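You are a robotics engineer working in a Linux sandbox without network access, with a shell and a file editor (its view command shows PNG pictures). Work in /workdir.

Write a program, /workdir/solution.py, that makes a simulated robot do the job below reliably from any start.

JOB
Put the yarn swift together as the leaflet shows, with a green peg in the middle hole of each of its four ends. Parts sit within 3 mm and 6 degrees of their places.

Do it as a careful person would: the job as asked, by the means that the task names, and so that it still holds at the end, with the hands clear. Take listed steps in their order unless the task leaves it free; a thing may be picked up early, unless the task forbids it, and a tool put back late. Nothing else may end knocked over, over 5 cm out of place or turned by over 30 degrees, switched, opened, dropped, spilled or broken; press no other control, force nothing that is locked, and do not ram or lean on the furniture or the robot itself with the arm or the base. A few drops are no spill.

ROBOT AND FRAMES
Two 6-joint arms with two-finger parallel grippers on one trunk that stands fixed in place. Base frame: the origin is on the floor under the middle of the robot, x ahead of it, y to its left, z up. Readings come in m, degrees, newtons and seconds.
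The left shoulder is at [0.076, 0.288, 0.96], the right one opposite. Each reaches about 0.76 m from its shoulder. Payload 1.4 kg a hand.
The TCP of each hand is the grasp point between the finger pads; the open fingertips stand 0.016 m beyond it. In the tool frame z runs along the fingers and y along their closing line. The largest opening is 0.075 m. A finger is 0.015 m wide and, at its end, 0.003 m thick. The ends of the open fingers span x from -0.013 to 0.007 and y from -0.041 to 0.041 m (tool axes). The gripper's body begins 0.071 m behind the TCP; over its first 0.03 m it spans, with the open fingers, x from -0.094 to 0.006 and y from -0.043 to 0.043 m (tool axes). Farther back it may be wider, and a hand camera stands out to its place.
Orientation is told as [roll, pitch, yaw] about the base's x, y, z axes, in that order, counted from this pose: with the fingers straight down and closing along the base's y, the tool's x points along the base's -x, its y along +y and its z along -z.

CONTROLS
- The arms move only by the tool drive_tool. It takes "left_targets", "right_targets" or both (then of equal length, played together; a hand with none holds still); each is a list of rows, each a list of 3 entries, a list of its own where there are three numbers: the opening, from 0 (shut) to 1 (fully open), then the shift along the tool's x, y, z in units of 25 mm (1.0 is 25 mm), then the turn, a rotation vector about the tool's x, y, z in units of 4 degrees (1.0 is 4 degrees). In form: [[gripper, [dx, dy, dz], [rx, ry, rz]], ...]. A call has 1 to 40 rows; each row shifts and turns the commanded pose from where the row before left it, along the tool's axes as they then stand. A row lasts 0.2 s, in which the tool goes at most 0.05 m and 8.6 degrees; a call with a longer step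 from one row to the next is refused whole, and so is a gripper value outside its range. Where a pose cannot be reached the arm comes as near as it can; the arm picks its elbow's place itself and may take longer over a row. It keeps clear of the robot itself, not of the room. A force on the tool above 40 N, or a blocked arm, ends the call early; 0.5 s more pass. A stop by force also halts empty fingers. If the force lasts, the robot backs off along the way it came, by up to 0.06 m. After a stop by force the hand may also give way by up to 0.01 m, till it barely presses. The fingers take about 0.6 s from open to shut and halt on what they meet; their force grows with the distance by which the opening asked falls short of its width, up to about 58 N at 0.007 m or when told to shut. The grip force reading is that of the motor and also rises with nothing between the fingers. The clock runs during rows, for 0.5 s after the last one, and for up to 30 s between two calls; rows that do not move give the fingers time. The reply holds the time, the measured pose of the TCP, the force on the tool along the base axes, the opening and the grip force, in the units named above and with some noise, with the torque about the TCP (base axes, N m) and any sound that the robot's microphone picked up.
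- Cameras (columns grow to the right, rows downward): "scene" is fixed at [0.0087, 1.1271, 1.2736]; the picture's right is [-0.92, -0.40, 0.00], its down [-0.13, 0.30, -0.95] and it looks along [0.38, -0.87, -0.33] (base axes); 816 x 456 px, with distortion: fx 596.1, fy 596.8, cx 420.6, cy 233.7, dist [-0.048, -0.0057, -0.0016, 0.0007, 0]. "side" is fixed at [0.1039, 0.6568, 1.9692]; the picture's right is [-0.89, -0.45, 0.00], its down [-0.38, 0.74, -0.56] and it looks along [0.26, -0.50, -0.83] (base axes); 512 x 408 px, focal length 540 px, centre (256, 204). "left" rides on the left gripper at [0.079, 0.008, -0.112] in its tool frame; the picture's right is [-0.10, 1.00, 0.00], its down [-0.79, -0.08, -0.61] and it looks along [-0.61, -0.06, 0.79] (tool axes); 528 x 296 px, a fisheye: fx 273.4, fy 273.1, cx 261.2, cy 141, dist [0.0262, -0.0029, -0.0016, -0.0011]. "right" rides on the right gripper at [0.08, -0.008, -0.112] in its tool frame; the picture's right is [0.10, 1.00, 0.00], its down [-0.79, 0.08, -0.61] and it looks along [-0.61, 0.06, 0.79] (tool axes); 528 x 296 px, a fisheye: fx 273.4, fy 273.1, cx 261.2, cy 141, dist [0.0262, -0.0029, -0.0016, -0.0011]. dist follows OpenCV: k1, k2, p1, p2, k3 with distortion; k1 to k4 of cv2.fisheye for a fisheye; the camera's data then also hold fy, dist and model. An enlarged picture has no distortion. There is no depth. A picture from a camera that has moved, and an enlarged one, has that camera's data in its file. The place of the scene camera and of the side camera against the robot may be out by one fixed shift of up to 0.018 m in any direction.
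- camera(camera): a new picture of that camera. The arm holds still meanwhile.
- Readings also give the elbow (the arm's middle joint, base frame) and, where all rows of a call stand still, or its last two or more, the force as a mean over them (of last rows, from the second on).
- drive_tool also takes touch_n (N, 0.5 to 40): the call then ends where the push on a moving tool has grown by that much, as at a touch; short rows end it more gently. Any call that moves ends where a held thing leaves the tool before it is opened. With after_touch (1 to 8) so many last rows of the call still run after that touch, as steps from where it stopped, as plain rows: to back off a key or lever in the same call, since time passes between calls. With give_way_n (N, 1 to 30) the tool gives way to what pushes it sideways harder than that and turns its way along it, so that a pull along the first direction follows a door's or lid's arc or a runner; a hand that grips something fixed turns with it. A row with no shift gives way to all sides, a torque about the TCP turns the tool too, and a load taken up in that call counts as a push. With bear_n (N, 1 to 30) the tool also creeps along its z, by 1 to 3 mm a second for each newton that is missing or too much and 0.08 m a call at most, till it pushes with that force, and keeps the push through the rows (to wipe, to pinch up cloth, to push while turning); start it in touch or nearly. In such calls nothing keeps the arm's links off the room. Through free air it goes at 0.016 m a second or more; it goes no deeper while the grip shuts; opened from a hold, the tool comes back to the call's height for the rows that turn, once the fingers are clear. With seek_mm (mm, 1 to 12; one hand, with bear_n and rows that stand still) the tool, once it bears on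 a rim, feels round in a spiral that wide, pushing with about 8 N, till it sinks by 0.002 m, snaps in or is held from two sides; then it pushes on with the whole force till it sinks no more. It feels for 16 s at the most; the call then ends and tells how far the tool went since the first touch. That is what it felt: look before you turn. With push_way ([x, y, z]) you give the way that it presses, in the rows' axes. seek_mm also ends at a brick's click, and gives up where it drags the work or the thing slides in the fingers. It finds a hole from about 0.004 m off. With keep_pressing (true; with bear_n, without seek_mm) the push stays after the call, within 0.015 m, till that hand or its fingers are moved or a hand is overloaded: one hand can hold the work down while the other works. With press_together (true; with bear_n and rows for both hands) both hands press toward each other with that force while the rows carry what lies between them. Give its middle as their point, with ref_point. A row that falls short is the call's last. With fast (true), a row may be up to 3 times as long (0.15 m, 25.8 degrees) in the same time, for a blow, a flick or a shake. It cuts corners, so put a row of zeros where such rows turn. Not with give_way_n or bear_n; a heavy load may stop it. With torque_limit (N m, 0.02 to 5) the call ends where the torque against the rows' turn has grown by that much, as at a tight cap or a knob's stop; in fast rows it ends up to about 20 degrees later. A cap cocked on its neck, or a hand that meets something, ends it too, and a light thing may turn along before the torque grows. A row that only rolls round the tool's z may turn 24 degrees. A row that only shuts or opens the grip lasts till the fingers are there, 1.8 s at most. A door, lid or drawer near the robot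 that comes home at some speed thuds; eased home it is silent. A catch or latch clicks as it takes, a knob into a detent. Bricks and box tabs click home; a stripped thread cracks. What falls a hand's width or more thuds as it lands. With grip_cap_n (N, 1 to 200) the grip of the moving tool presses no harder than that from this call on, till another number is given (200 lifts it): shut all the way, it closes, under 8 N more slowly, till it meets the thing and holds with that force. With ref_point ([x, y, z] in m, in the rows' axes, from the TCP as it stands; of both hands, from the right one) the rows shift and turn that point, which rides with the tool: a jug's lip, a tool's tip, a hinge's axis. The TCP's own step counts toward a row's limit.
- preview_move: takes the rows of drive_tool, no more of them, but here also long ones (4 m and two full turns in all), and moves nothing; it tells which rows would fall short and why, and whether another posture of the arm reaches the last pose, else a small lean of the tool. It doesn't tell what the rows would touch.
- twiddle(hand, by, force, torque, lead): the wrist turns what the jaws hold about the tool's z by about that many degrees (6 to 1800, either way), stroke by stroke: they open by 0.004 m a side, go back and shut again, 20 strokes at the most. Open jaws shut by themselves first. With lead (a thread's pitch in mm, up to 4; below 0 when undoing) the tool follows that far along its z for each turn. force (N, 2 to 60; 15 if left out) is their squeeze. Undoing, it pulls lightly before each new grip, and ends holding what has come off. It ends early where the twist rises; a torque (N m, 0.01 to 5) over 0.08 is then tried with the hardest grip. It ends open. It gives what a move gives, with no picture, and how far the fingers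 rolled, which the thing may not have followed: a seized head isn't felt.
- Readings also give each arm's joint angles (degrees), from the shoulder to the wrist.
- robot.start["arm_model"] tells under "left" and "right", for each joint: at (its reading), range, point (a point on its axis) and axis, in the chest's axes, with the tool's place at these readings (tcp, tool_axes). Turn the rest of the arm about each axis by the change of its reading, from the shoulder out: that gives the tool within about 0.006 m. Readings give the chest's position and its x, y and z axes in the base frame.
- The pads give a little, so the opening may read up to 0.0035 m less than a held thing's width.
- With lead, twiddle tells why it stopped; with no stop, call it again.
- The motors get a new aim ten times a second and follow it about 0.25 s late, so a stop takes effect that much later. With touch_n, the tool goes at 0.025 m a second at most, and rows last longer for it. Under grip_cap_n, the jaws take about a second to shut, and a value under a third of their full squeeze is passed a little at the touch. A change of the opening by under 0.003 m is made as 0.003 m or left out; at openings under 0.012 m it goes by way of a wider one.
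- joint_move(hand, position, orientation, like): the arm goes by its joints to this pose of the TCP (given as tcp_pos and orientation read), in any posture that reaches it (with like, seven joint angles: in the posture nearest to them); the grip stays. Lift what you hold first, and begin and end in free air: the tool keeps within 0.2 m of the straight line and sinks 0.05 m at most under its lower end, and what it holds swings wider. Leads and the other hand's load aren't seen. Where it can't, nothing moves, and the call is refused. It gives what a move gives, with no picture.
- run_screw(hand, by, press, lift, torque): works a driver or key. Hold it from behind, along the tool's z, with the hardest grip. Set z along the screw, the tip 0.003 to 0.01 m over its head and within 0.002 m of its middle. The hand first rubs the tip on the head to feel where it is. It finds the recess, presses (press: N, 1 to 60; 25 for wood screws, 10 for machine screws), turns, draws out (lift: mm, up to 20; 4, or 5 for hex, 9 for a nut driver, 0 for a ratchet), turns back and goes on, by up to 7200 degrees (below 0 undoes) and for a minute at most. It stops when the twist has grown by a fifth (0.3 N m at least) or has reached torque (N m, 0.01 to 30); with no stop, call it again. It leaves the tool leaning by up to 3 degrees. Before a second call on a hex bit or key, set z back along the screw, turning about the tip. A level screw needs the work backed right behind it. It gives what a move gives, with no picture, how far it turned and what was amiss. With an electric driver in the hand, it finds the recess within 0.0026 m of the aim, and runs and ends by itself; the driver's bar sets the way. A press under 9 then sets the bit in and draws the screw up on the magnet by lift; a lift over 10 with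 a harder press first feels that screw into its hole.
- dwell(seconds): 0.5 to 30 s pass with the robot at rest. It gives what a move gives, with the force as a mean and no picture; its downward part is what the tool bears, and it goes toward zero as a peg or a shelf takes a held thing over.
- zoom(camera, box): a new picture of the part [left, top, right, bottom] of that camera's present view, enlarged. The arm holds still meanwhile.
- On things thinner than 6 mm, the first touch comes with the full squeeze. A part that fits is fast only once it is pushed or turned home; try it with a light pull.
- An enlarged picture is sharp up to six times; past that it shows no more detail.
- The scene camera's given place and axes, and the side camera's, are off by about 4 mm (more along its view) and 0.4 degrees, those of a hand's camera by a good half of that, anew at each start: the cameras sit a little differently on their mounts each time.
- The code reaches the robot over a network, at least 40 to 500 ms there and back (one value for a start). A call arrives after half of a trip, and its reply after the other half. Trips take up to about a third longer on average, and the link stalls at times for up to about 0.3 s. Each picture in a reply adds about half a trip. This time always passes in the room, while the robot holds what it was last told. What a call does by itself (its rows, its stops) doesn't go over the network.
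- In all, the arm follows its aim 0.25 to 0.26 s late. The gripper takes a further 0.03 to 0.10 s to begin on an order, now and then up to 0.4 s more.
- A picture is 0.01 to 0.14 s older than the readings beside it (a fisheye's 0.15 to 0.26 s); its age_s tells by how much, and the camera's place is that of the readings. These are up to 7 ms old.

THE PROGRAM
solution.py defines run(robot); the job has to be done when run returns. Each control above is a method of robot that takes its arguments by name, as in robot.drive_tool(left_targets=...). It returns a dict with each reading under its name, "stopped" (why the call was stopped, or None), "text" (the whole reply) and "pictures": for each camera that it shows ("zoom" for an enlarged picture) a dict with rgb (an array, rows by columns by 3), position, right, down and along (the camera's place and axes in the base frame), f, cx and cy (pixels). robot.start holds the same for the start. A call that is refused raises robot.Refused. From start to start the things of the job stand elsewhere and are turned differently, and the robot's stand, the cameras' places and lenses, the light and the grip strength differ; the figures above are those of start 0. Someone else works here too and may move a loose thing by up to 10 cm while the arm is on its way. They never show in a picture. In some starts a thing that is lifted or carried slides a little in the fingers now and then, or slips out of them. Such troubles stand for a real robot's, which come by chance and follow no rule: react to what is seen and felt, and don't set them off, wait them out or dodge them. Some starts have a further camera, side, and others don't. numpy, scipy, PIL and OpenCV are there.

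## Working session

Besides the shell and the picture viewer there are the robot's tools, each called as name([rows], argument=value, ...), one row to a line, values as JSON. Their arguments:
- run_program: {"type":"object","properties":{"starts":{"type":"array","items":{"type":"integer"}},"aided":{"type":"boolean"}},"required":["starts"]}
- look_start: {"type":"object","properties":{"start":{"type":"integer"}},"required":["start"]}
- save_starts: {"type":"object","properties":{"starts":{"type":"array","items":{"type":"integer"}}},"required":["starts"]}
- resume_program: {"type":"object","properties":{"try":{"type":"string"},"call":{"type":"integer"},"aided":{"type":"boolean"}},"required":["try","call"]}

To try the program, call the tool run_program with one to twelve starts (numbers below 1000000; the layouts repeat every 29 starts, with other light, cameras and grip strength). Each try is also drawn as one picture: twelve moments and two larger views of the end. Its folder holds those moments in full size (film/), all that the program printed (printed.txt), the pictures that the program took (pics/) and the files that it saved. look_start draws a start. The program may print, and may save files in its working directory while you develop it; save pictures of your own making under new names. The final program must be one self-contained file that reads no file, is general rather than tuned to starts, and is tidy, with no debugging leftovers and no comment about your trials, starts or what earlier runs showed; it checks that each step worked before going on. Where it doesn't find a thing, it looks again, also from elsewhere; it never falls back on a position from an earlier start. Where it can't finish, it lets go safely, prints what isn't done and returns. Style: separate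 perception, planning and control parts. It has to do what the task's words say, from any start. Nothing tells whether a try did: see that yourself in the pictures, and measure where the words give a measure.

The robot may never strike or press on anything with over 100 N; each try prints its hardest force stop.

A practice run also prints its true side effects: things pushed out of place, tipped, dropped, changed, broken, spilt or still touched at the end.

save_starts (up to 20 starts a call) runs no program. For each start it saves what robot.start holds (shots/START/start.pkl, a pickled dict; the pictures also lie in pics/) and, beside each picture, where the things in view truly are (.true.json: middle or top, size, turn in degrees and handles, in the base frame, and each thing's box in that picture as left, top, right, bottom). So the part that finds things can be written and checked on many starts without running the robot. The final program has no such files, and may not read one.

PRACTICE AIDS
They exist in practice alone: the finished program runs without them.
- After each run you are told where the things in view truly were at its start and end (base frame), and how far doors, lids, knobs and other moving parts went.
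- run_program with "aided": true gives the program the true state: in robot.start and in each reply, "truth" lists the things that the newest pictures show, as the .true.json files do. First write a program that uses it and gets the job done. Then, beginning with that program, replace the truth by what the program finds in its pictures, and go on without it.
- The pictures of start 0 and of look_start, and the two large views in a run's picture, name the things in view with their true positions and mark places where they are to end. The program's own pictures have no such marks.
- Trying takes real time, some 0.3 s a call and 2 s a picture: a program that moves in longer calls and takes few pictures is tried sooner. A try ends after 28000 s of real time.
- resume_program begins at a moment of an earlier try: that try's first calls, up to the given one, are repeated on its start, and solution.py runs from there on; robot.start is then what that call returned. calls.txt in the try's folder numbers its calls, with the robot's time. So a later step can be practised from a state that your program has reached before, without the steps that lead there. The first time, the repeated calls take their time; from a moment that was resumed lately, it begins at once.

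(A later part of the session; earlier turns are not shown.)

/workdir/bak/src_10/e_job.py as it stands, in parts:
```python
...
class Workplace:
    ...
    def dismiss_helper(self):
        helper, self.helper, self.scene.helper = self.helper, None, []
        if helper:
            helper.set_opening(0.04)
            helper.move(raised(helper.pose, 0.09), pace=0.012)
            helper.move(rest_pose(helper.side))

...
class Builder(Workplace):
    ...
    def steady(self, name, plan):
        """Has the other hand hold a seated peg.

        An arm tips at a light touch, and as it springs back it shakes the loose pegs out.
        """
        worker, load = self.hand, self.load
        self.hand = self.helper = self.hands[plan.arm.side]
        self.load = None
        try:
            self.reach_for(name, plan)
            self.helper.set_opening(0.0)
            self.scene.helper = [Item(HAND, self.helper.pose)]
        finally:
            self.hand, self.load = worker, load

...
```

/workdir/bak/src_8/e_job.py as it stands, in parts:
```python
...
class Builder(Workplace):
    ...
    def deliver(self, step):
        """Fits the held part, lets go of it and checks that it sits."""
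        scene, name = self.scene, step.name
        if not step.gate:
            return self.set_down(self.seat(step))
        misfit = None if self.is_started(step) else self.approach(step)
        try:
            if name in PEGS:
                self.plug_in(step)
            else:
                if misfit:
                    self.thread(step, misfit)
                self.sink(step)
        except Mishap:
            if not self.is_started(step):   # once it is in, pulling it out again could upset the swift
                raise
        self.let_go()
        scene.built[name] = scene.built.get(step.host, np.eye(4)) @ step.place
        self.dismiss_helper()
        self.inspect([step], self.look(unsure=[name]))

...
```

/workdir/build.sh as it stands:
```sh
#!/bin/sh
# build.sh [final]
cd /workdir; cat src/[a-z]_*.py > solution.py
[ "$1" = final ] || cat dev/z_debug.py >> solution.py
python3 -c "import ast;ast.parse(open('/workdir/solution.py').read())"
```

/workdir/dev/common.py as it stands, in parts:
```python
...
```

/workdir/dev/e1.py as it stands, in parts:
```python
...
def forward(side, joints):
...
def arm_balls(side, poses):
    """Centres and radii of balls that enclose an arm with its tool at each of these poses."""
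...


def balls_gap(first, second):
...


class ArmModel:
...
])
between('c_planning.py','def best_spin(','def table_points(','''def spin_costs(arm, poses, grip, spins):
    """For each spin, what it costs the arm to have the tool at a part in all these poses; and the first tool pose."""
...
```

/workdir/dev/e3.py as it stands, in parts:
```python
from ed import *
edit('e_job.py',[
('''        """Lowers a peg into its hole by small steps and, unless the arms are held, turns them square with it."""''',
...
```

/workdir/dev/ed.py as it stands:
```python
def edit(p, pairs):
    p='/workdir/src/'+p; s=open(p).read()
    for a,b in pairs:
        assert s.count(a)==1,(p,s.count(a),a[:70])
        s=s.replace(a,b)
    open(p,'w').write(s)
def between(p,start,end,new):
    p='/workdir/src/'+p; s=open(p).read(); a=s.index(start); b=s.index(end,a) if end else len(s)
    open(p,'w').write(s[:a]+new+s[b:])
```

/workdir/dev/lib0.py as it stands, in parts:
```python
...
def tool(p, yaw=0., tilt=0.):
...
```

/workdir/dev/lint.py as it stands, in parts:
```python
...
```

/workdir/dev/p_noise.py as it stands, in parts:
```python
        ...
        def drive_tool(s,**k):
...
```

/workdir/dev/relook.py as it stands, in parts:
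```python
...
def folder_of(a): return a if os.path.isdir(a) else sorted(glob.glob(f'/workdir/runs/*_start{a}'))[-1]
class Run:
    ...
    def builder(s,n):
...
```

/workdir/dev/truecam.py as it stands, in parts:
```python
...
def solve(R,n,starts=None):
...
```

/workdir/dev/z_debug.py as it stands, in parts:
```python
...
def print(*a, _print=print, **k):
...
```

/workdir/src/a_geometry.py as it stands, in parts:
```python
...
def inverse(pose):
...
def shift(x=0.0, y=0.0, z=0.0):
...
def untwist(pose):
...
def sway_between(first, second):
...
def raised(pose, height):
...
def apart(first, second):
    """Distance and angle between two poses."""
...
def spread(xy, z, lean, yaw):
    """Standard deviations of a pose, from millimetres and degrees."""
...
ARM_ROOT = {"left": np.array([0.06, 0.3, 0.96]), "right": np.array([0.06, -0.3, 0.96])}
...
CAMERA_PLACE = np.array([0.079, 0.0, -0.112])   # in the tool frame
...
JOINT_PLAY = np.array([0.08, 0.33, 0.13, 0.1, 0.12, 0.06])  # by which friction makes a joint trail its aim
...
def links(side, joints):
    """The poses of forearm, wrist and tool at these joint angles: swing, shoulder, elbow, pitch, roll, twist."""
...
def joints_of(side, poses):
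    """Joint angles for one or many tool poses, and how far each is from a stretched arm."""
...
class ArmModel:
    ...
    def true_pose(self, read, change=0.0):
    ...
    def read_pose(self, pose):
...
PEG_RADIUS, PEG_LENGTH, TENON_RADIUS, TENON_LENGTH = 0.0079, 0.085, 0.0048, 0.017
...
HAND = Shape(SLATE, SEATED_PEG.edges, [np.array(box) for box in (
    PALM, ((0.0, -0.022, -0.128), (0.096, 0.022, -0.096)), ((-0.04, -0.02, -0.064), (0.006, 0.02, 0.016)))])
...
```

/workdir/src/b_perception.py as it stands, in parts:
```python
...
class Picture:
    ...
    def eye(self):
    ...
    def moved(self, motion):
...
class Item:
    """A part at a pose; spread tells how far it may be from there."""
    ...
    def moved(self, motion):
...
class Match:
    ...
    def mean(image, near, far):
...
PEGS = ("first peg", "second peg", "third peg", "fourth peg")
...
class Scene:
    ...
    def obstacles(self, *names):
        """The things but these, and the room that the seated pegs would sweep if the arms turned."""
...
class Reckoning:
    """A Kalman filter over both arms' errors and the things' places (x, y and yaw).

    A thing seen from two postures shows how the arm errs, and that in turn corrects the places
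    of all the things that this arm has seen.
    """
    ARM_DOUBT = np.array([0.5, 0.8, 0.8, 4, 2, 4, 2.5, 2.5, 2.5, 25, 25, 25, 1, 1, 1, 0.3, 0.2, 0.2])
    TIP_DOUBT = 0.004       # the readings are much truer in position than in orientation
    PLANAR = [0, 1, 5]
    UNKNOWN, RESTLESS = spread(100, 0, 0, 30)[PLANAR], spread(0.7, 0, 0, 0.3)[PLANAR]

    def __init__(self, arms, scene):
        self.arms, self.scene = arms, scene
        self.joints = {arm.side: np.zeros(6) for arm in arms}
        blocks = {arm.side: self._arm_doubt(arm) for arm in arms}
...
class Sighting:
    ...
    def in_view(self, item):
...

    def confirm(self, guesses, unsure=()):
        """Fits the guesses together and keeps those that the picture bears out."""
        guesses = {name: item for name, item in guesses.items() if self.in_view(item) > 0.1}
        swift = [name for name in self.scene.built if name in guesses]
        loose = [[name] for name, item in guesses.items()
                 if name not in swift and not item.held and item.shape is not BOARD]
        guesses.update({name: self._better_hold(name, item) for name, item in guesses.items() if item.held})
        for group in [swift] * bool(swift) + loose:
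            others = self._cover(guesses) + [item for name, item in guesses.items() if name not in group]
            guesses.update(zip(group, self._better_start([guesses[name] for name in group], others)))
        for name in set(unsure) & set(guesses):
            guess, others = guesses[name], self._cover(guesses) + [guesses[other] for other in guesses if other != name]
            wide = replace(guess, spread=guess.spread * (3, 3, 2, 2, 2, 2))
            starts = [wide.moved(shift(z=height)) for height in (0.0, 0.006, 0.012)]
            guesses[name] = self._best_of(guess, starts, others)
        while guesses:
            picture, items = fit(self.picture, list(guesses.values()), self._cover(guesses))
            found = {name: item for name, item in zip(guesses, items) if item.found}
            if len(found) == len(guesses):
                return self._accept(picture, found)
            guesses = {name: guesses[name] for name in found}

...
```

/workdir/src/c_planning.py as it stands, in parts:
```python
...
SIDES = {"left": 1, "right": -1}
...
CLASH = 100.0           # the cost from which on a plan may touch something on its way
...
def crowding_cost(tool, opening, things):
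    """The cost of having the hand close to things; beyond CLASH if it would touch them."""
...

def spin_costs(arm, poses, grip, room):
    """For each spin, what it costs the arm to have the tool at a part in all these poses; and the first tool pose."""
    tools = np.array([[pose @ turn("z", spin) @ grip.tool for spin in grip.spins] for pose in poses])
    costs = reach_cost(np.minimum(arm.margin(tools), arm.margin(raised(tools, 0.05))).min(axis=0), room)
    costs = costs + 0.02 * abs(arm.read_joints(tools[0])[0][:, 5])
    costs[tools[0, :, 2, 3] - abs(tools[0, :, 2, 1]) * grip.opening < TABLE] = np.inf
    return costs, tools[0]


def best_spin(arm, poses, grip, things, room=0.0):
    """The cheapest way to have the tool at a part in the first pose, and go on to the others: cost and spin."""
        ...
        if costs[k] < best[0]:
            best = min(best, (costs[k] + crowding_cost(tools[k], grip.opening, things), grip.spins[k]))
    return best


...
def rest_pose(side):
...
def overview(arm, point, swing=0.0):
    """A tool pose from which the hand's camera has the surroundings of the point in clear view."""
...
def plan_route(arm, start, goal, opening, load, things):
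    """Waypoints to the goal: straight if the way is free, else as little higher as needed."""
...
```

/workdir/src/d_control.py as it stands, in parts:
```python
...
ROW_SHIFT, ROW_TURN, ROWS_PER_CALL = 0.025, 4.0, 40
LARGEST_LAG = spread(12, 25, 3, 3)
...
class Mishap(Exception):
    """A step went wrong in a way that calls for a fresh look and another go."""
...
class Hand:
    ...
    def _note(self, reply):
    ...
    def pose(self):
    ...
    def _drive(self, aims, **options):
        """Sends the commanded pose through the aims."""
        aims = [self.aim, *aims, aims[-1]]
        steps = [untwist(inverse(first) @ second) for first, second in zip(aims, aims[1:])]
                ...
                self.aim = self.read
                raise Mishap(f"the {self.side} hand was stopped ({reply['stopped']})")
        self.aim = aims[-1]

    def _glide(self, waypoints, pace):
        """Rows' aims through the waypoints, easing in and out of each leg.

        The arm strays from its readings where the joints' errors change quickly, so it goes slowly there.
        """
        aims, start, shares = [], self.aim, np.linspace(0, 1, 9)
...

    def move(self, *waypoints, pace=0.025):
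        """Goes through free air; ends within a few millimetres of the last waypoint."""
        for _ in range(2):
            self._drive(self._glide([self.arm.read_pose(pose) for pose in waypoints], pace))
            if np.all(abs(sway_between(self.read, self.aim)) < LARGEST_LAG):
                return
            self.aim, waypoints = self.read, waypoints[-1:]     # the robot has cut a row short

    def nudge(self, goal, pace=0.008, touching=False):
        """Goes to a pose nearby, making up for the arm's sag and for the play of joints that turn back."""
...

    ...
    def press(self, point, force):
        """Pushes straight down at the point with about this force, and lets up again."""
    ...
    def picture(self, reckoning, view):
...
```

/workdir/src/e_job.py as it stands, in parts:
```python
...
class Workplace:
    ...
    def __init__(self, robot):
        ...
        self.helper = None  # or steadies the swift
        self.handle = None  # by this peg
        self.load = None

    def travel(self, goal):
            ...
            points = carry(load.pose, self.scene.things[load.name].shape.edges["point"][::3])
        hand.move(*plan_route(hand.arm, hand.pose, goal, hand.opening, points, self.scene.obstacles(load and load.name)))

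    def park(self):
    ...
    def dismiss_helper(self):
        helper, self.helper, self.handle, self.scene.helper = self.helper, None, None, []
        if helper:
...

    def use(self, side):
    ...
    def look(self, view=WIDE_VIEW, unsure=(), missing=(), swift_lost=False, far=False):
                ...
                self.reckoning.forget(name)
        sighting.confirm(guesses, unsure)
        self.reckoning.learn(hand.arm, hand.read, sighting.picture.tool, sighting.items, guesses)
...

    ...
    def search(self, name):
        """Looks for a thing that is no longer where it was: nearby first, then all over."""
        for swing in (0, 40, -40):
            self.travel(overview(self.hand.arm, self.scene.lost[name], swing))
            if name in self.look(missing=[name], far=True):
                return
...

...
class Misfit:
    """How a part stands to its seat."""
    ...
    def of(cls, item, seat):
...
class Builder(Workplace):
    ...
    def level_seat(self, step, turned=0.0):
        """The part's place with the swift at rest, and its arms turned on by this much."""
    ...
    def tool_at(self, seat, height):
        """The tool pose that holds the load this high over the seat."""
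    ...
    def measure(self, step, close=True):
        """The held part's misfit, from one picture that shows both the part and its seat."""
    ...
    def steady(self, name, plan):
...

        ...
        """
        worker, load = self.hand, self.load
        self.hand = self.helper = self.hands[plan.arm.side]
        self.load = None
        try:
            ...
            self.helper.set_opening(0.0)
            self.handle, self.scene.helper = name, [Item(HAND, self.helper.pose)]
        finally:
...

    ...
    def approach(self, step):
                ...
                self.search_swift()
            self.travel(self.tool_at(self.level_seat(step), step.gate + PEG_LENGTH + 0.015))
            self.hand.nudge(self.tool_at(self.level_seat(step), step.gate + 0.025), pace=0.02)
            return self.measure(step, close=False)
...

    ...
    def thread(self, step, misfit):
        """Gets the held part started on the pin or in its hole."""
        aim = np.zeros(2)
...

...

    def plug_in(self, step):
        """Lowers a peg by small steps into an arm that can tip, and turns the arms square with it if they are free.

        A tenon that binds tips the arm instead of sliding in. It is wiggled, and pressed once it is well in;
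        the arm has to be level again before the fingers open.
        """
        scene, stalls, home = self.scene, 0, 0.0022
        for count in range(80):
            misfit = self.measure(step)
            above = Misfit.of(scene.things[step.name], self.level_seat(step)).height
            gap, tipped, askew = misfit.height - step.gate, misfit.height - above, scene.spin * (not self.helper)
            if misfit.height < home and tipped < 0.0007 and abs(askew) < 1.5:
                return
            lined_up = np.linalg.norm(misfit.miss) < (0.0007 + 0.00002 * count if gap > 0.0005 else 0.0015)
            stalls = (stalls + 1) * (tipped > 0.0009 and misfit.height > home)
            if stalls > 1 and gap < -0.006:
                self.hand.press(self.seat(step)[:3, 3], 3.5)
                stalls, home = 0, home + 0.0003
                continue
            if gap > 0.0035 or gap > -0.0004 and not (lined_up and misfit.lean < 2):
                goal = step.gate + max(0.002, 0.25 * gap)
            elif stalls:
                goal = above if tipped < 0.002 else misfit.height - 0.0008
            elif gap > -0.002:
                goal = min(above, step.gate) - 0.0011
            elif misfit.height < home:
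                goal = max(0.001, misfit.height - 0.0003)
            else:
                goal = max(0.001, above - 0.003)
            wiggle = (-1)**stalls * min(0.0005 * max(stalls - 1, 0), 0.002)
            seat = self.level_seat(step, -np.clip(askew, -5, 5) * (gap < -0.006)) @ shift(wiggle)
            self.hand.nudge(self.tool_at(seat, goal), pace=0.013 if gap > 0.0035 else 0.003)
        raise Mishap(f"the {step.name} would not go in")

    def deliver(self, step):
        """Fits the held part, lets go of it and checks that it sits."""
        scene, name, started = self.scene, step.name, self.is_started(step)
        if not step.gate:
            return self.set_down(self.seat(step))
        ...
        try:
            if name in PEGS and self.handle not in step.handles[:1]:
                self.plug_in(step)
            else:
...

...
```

```bash
cd /workdir/dev; cat > t70.py <<'EOF'
from common import *
rows=pickle.load(open('/tmp/z1.pkl','rb'))+pickle.load(open('/tmp/z2.pkl','rb'))
for key in sorted({(r['run'],r['side']) for r in rows}):
    rs=[r for r in rows if (r['run'],r['side'])==key]
    arm=ArmModel(key[1]); arm.errors=rs[-1]['err'].copy(); arm.errors[12:]=0
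    X=[];y=[]
    for r in rs:
        j=joints_of(key[1],r['read'])[0]; fo,wr,tl=links(key[1],j)
        cam=lambda t:(t@shift(*CAMERA_PLACE))[2,3]
        d=1000*(r['tool'][2,3]-arm.true_pose(r['read'])[2,3])
        reach=np.hypot(*(wr[:2,3]-ARM_ROOT[key[1]][:2])); tcp=np.hypot(*(tl[:2,3]-ARM_ROOT[key[1]][:2]))
        X.append([1,(reach-0.3)*10,(tcp-reach-0.1)*10,np.sin(np.radians(j[0])),1.0*(r['load'] is not None)]); y.append(d)
    X=np.array(X);y=np.array(y)
    c=np.linalg.solve(X.T@X+0.1*np.eye(5),X.T@y)
    print(key[0][-7:],key[1][0],len(rs),'off',np.round(arm.errors[1:4],1),'sd %.1f -> %.1f'%(y.std(),(y-X@c).std()),'c',np.round(c,1),'reach %.2f..%.2f'%(X[:,1].min()/10+.3,X[:,1].max()/10+.3))
EOF
python3 t70.py
```

```text
start32 l 23 off [0.  0.1 0.9] sd 1.4 -> 0.5 c [ 0.3 -1.3 -2.   1.1  0.6] reach 0.34..0.53
start32 r 21 off [ 0.4  0.2 -0.4] sd 1.3 -> 0.4 c [ 1.8  0.4  0.5 -5.2  0. ] reach 0.35..0.54
start58 l 23 off [ 0.5 -0.   1.8] sd 1.6 -> 0.5 c [ 0.3 -1.7 -4.1  2.3  0.9] reach 0.36..0.50
start58 r 30 off [ 0.1  0.1 -2.4] sd 1.1 -> 0.5 c [ 1.2 -0.3  0.9 -2.8  0.2] reach 0.24..0.56
start59 l 28 off [ 0.  -0.   4.3] sd 0.9 -> 0.7 c [ 0.7 -0.6 -0.4  0.6 -0.5] reach 0.30..0.48
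start59 r 24 off [0.3 0.  2.1] sd 1.0 -> 0.7 c [ 1.1 -0.4  0.5 -1.8  0.3] reach 0.24..0.51
start60 l 30 off [-0.1  0.4  2. ] sd 1.2 -> 0.9 c [-0.3 -0.9 -1.9  1.5  0.7] reach 0.32..0.52
start60 r 12 off [ 0.9 -0.3 -7.1] sd 2.4 -> 1.9 c [ 1.3 -0.6 -1.9 -2.5 -2.1] reach 0.41..0.52
start62 l 28 off [ 0.3 -0.3  1.6] sd 0.9 -> 0.5 c [0.8 0.3 0.1 2.7 0. ] reach 0.40..0.52
start62 r 23 off [ 0.6 -0.5  1.9] sd 1.0 -> 0.6 c [ 1.6  0.1  1.5 -3.  -0.3] reach 0.30..0.54
start63 l 25 off [ 0.5 -0.4  2.5] sd 1.3 -> 0.6 c [ 2.6 -0.3  0.   4.1 -0.2] reach 0.35..0.51
start63 r 38 off [ 0.3 -0.3  0. ] sd 0.6 -> 0.5 c [ 0.7 -0.3  0.4 -0.6  0.1] reach 0.23..0.58
start64 l 27 off [ 0.3 -0.3  4.2] sd 1.3 -> 0.6 c [-0.2 -1.1 -1.5  1.9  0.8] reach 0.28..0.50
start64 r 15 off [ 0.4  0.4 -7.4] sd 2.1 -> 0.5 c [ 2.4  1.3  0.1 -6.7 -0. ] reach 0.33..0.52
start65 l 27 off [ 0.6 -0.3  0.3] sd 1.2 -> 0.8 c [-0.4 -0.7 -0.8  0.9  0.6] reach 0.21..0.51
start65 r 25 off [ 0.3  0.  -4.4] sd 2.2 -> 0.7 c [ 3.2 -0.  -0.1 -6.3  0. ] reach 0.21..0.51
```

```bash
cd /workdir; cat > /tmp/e2.py <<'EOF'
import sys; sys.path.insert(0,'dev')
from ed import *
# ---- control: rows that fall short
edit('d_control.py',[
('''        """Sends the commanded pose through the aims."""
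''','''        """Sends the commanded pose through the aims; returns whether the arm could reach them all."""
'''),
('''                raise Mishap(f"the {self.side} hand was stopped ({reply['stopped']})")
        self.aim = aims[-1]
''','''                raise Mishap(f"the {self.side} hand was stopped ({reply['stopped']})")
            if "out of reach" in reply["text"] or np.any(abs(sway_between(self.read, aims[:first + ROWS_PER_CALL + 1][-1]))
                                                         > 2 * LARGEST_LAG):
                self.aim = self.read
                return False
        self.aim = aims[-1]
        return True
'''),
])
EOF
grep -n "LARGEST_LAG" src/*.py; grep -n "def _drive" -A18 src/d_control.py | head -5; awk '/STEP disc/,/TAKE/' runs/045_start62/trace.txt | cut -c1-220 | head -30
```

```text
src/d_control.py:8:LARGEST_LAG = spread(12, 25, 3, 3)
src/d_control.py:80:            if np.all(abs(sway_between(self.read, self.aim)) < LARGEST_LAG):
src/d_control.py:88:            self.lag = np.clip(sway_between(self.read, forward(self.side, start)), -2 * LARGEST_LAG, 2 * LARGEST_LAG)
42:    def _drive(self, aims, **options):
43-        """Sends the commanded pose through the aims."""
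44-        aims = [self.aim, *aims, aims[-1]]
45-        steps = [untwist(inverse(first) @ second) for first, second in zip(aims, aims[1:])]
46-        rows = [[self.order, (step[:3] / ROW_SHIFT).tolist(), (np.degrees(step[3:]) / ROW_TURN).tolist()]
STEP disc #69 seat [0.510 -0.044 0.764] yaw 0 errors [-0.2 0.1 -0.2 1.5 0.9 -3.7][5 -2 -1] [0.0 0.5 -0.4 1.9 1.1 1.5][10 -3 2]
   > lose disc [691.4 -357.8 752.0]
   > search disc
  #71 l p193 p299 p399 p499 W[2 -3]
      
  #73 l p199 p299 p387 p499 ft94 ba90 W[2 -1]
      
   !! 74 left hand out of reach, approached as far as the arm can: row 22 (row 22: the arm can't take that pose from this posture; short by 0.008 m and 3.0 degrees)
   !! 75 left hand out of reach, approached as far as the arm can: row 7 (row 7: the arm can't take that pose from this posture; short by 0.003 m and 1.0 degrees)
  #76 l p185 p299 p393 p496 ft99 ba90 W[2 -0]
      
   > survey
  #79 r p194 p299 p394 p492 W[2 -1]
      
  #82 l 
      
  #85 r p189 p483 ft96 ba85 W[2 -0]
      
  #88 l ft98 lo93 ba94 W[0 1]
      
  #91 r p196 p299 p397 p493 ft93 ba90 di93 W[2 1]
      di[0.693 -0.358 0.752]y0l0.0
TAKE disc #91 t=191.6 right tilt 47 x-11 spins 30 45 cost 24 at [0.693 -0.358 0.752]
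```

```bash
cd /workdir; cat > /tmp/e2.py <<'EOF'
import sys; sys.path.insert(0,'dev')
from ed import *
between('d_control.py','    def _drive(','    def _glide(','''    def _drive(self, aims):
        """Sends the commanded pose through the aims; returns whether the arm could reach them all."""
        aims = [self.aim, *aims, aims[-1]]
        steps = [untwist(inverse(first) @ second) for first, second in zip(aims, aims[1:])]
        rows = [[self.order, (step[:3] / ROW_SHIFT).tolist(), (np.degrees(step[3:]) / ROW_TURN).tolist()]
                for step in steps]
        for step in np.diff(joints_of(self.side, np.array(aims))[0], axis=0):
            self.trail = np.clip(self.trail + step, -JOINT_PLAY, JOINT_PLAY)
        reached = True
        for first in range(0, len(rows), ROWS_PER_CALL):
            reply = self.robot.drive_tool(**{f"{self.side}_targets": rows[first:first + ROWS_PER_CALL]})
            self._note(reply)
            if reply["stopped"]:
                self.aim = self.read
                raise Mishap(f"the {self.side} hand was stopped ({reply['stopped']})")
            reached &= "out of reach" not in reply["text"]
        reached &= np.all(abs(sway_between(self.read, aims[-1])) < LARGEST_LAG)
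        self.aim = aims[-1] if reached else self.read
        return reached

''')
between('d_control.py','    def move(','    def nudge(','''    def move(self, *waypoints, pace=0.025):
        """Goes through free air; returns whether it has come near the last waypoint."""
        for path in (waypoints, waypoints[-1:]):
            if self._drive(self._glide([self.arm.read_pose(pose) for pose in path], pace)):
                break
        return apart(self.pose, waypoints[-1])[0] < 0.03

''')
edit('d_control.py',[
('np.clip(sway_between(self.read, forward(self.side, start)), -2 * LARGEST_LAG, 2 * LARGEST_LAG)','sway_between(self.read, forward(self.side, start))'),
('LARGEST_LAG = spread(12, 25, 3, 3)','LARGEST_LAG = spread(20, 25, 4, 4)'),
])
# ---- perception: camera higher or lower than told
edit('b_perception.py',[
('''    def confirm(self, guesses, unsure=()):
        """Fits the guesses together and keeps those that the picture bears out."""
        guesses = {name: item for name, item in guesses.items() if self.in_view(item) > 0.1}
''','''    def recognise(self, guesses, unsure=()):
        """Confirms the guesses; if they fit poorly, tries whether the camera is lower or higher than told."""
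        resting = [name for name, item in guesses.items()
                   if not item.held and name not in unsure and self.in_view(item) > 0.5]
        best = (-1.0, self)
        for lift in (0.0, -0.006, 0.006):
            trial, motion = copy.copy(self), shift(z=lift)
            trial.picture = self.picture.moved(motion)
            trial.confirm({name: item.moved(motion) if item.held else item for name, item in guesses.items()}, unsure)
            support = np.mean([trial.items[name].support if name in trial.items else 0.5 for name in resting] or 1.0)
            if support > best[0] + 0.04:
                best = support, trial
            if best[0] > 0.88:
                break
        self.picture, self.items = best[1].picture, best[1].items

    def confirm(self, guesses, unsure=()):
        """Fits the guesses together and keeps those that the picture bears out."""
        guesses = {name: item for name, item in guesses.items() if self.in_view(item) > 0.1}
'''),
('ARM_DOUBT = np.array([0.5, 0.8, 0.8, 4, 2, 4, 2.5, 2.5, 2.5, 25, 25, 25, 1, 1, 1, 0.3, 0.2, 0.2])',
 'ARM_DOUBT = np.array([0.5, 0.8, 0.8, 4, 2, 4, 2.5, 2.5, 2.5, 25, 25, 25, 1, 1, 2, 0.3, 0.2, 0.2])'),
])
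# ---- planning: the other arm at rest
edit('c_planning.py',[
('''def spin_costs(arm, poses, grip, room):''','''def crossing_cost(side, tool):
    """The cost of reaching over toward the other arm where that one rests; beyond CLASH if they would meet."""
    other = next(other for other in SIDES if other != side)
    across = SIDES[other] * tool[1, 3]
    if across < 0.1:
        return 0.0
    gap = balls_gap(arm_balls(side, np.array([tool, raised(tool, 0.1)])), arm_balls(other, rest_pose(other)[None]))
    return 100 * (across - 0.1) + CLASH * (gap < 0.025)


def spin_costs(arm, poses, grip, room):'''),
('''            best = min(best, (costs[k] + crowding_cost(tools[k], grip.opening, things), grip.spins[k]))
''','''            cost = costs[k] + crowding_cost(tools[k], grip.opening, things) + crossing_cost(arm.side, tools[k])
            best = min(best, (cost, grip.spins[k]))
'''),
])
edit('e_job.py',[
('''        self.handle = None  # by this peg
''',''),
('helper, self.helper, self.handle, self.scene.helper = self.helper, None, None, []','helper, self.helper, self.scene.helper = self.helper, None, []'),
('self.handle, self.scene.helper = name, [Item(HAND, self.helper.pose)]','self.scene.helper = [Item(HAND, self.helper.pose)]'),
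('''        hand.move(*plan_route(hand.arm, hand.pose, goal, hand.opening, points, self.scene.obstacles(load and load.name)))
''','''        obstacles = self.scene.obstacles(load and load.name)
        return hand.move(*plan_route(hand.arm, hand.pose, goal, hand.opening, points, obstacles))
'''),
('        sighting.confirm(guesses, unsure)','        sighting.recognise(guesses, unsure)'),
('''        for swing in (0, 40, -40):
            self.travel(overview(self.hand.arm, self.scene.lost[name], swing))
''','''        place = self.scene.lost[name]
        hand = self.use(min(SIDES, key=lambda side: np.linalg.norm(place - ARM_ROOT[side])))
        for swing in (0, 40, -40):
            self.travel(overview(hand.arm, place, swing))
'''),
('''        worker, load = self.hand, self.load
        self.hand = self.helper''','''        worker, load = self.hand, self.load
        self.park()
        self.hand = self.helper'''),
('''            self.travel(self.tool_at(self.level_seat(step), step.gate + PEG_LENGTH + 0.015))
''','''            if not self.travel(self.tool_at(self.level_seat(step), step.gate + PEG_LENGTH + 0.015)):
                raise Mishap(f"the hand did not get over the {step.name}'s place")
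'''),
('''            if name in PEGS and self.handle not in step.handles[:1]:
''','''            if name in PEGS:
'''),
('"""Gets the held part started on the pin or in its hole."""','"""Gets the held part started on the pin."""'),
])
between('e_job.py','    def plug_in(','    def deliver(','''    def plug_in(self, step):
        """Lowers a peg into its hole by small steps, and turns the arms square with it if they are free.

        A tenon that binds tips the arm instead of sliding in. It is wiggled, and pressed once it is well in;
        the arm has to be level again before the fingers open.
        """
        scene, stalls, presses = self.scene, 0, 0
        for count in range(80):
            misfit = self.measure(step)
            above = Misfit.of(scene.things[step.name], self.level_seat(step)).height
            gap, tipped, askew = misfit.height - step.gate, misfit.height - above, scene.spin * (not self.helper)
            inside, home = gap < -0.005, misfit.height < 0.0022 + 0.0002 * presses
            if home and tipped < 0.0007 and abs(askew) < 1.5:
                return
            stalls = (stalls + 1) * (tipped > 0.0009 and not home)
            if inside and stalls > 1:
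                self.hand.press(self.seat(step)[:3, 3], min(3.5 + 1.5 * presses, 8.0))
                stalls, presses = 0, presses + 1
                continue
            lined_up = np.linalg.norm(misfit.miss) < (0.0007 + 0.00002 * count if gap > 0.0005 else 0.0015)
            if gap > 0.0035 or gap > -0.0004 and not (lined_up and misfit.lean < 2):
                goal = step.gate + max(0.002, 0.25 * gap)
            elif stalls:
                goal = above if tipped < 0.002 else misfit.height - 0.0008
            elif gap > -0.002:
                goal = min(above, step.gate) - 0.0011
            elif home:
                goal = max(0.001, misfit.height - 0.0003)
            else:
                goal = max(0.001, above - 0.003)
            wiggle = (-1)**stalls * min(0.0005 * max(stalls - 1, 0), 0.002)
            seat = self.level_seat(step, -np.clip(askew, -5, 5) * inside) @ shift(wiggle)
            if inside:      # what is left of the miss is an error of sight
                seat = shift(*misfit.miss) @ seat
            self.hand.nudge(self.tool_at(seat, goal), pace=0.013 if gap > 0.0035 else 0.003)
        raise Mishap(f"the {step.name} would not go in")

''')
EOF
python3 /tmp/e2.py; ./build.sh; python3 dev/lint.py; cd dev; python3 relook.py s35 304 306 | cut -c1-150; python3 - <<'EOF'
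from relook import *
R=Run(folder_of('35'))
for n in (304,306,310,312,322):
    b,L=R.builder(n); h=b.hand
    print(n, balls_gap(arm_balls('left',h.pose[None]),arm_balls('right',rest_pose('right')[None])), balls_gap(arm_balls('left',h.read[None]),arm_balls('right',b.hands['right'].read[None])),crossing_cost('left',h.pose))
EOF
```

```text
unused: []
304 ['first peg'] 3 0.66/180 | 0.96/204 | 0.96/204
306 ['first peg'] 6 0.29/218 | 0.73/218 | 0.73/218 | 1.00/218 | 1.00/218 | 1.00/218
304 -0.005815293579681906 -0.009315050244761133 115.97190161991315
306 -0.0018366647297008223 -0.010991413734421161 115.99801057256938
310 0.03470272236695188 0.01748694204297508 117.07650340673393
312 -0.004693708804783141 -0.022104714232503958 117.5066510875357
322 0.03186300357241076 0.010818305206010355 117.64327713793922
```

```bash
cd /workdir; cat > /tmp/e3.py <<'EOF'
import sys; sys.path.insert(0,'dev')
from ed import *
between('b_perception.py','    def recognise(','    def confirm(','''    def recognise(self, guesses, unsure=()):
        """Confirms the guesses; if they fit poorly, tries whether the camera is lower or higher than told."""
        resting = [name for name, item in guesses.items()
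                   if not item.held and name not in unsure and self.in_view(item) > 0.5]
        best, most = None, -1.0
        for lift in (0.0, -0.006, 0.006):
            trial, motion = copy.copy(self), shift(z=lift)
            trial.picture = self.picture.moved(motion)
            trial.confirm({name: item.moved(motion) if item.held else item for name, item in guesses.items()}, unsure)
            found = [trial.items[name] for name in resting if name in trial.items]
            evidence = sum(item.seen * (item.support - 0.5) for item in found)
            if evidence > 1.15 * most:
                best, most = trial, evidence
                if not resting or evidence > 0.38 * sum(item.seen for item in found):
                    break
        self.picture, self.items = best.picture, best.items

''')
edit('c_planning.py',[('(gap < 0.025)','(gap < 0.02)')])
EOF
python3 /tmp/e3.py; ./build.sh; python3 dev/lint.py; cd dev; python3 relook.py s35 304 306 310 339 347 | cut -c1-150
```

```text
unused: []
304 ['first peg'] 3 0.66/180 | 0.96/204 | 0.96/204
306 ['first peg'] 6 0.29/218 | 0.73/218 | 0.73/218 | 1.00/218 | 1.00/218 | 1.00/218
310 ['first peg'] 6 0.32/214 | 0.68/214 | 0.68/214 | 1.00/216 | 1.00/216 | 1.00/216
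339 ['base', 'cross foot', 'first peg', 'fourth peg', 'lower arm', 'second peg', 'upper arm'] 38 0.40/138 | 0.62/146 | 0.54/107 0.90/111 0.00/7 0.80/2
347 ['base', 'cross foot', 'lower arm', 'second peg', 'third peg', 'upper arm'] 2 1.00/201 1.00/193 0.88/117 0.94/57 1.00/247 0.99/195 0.80/8 | 1.00/2
```

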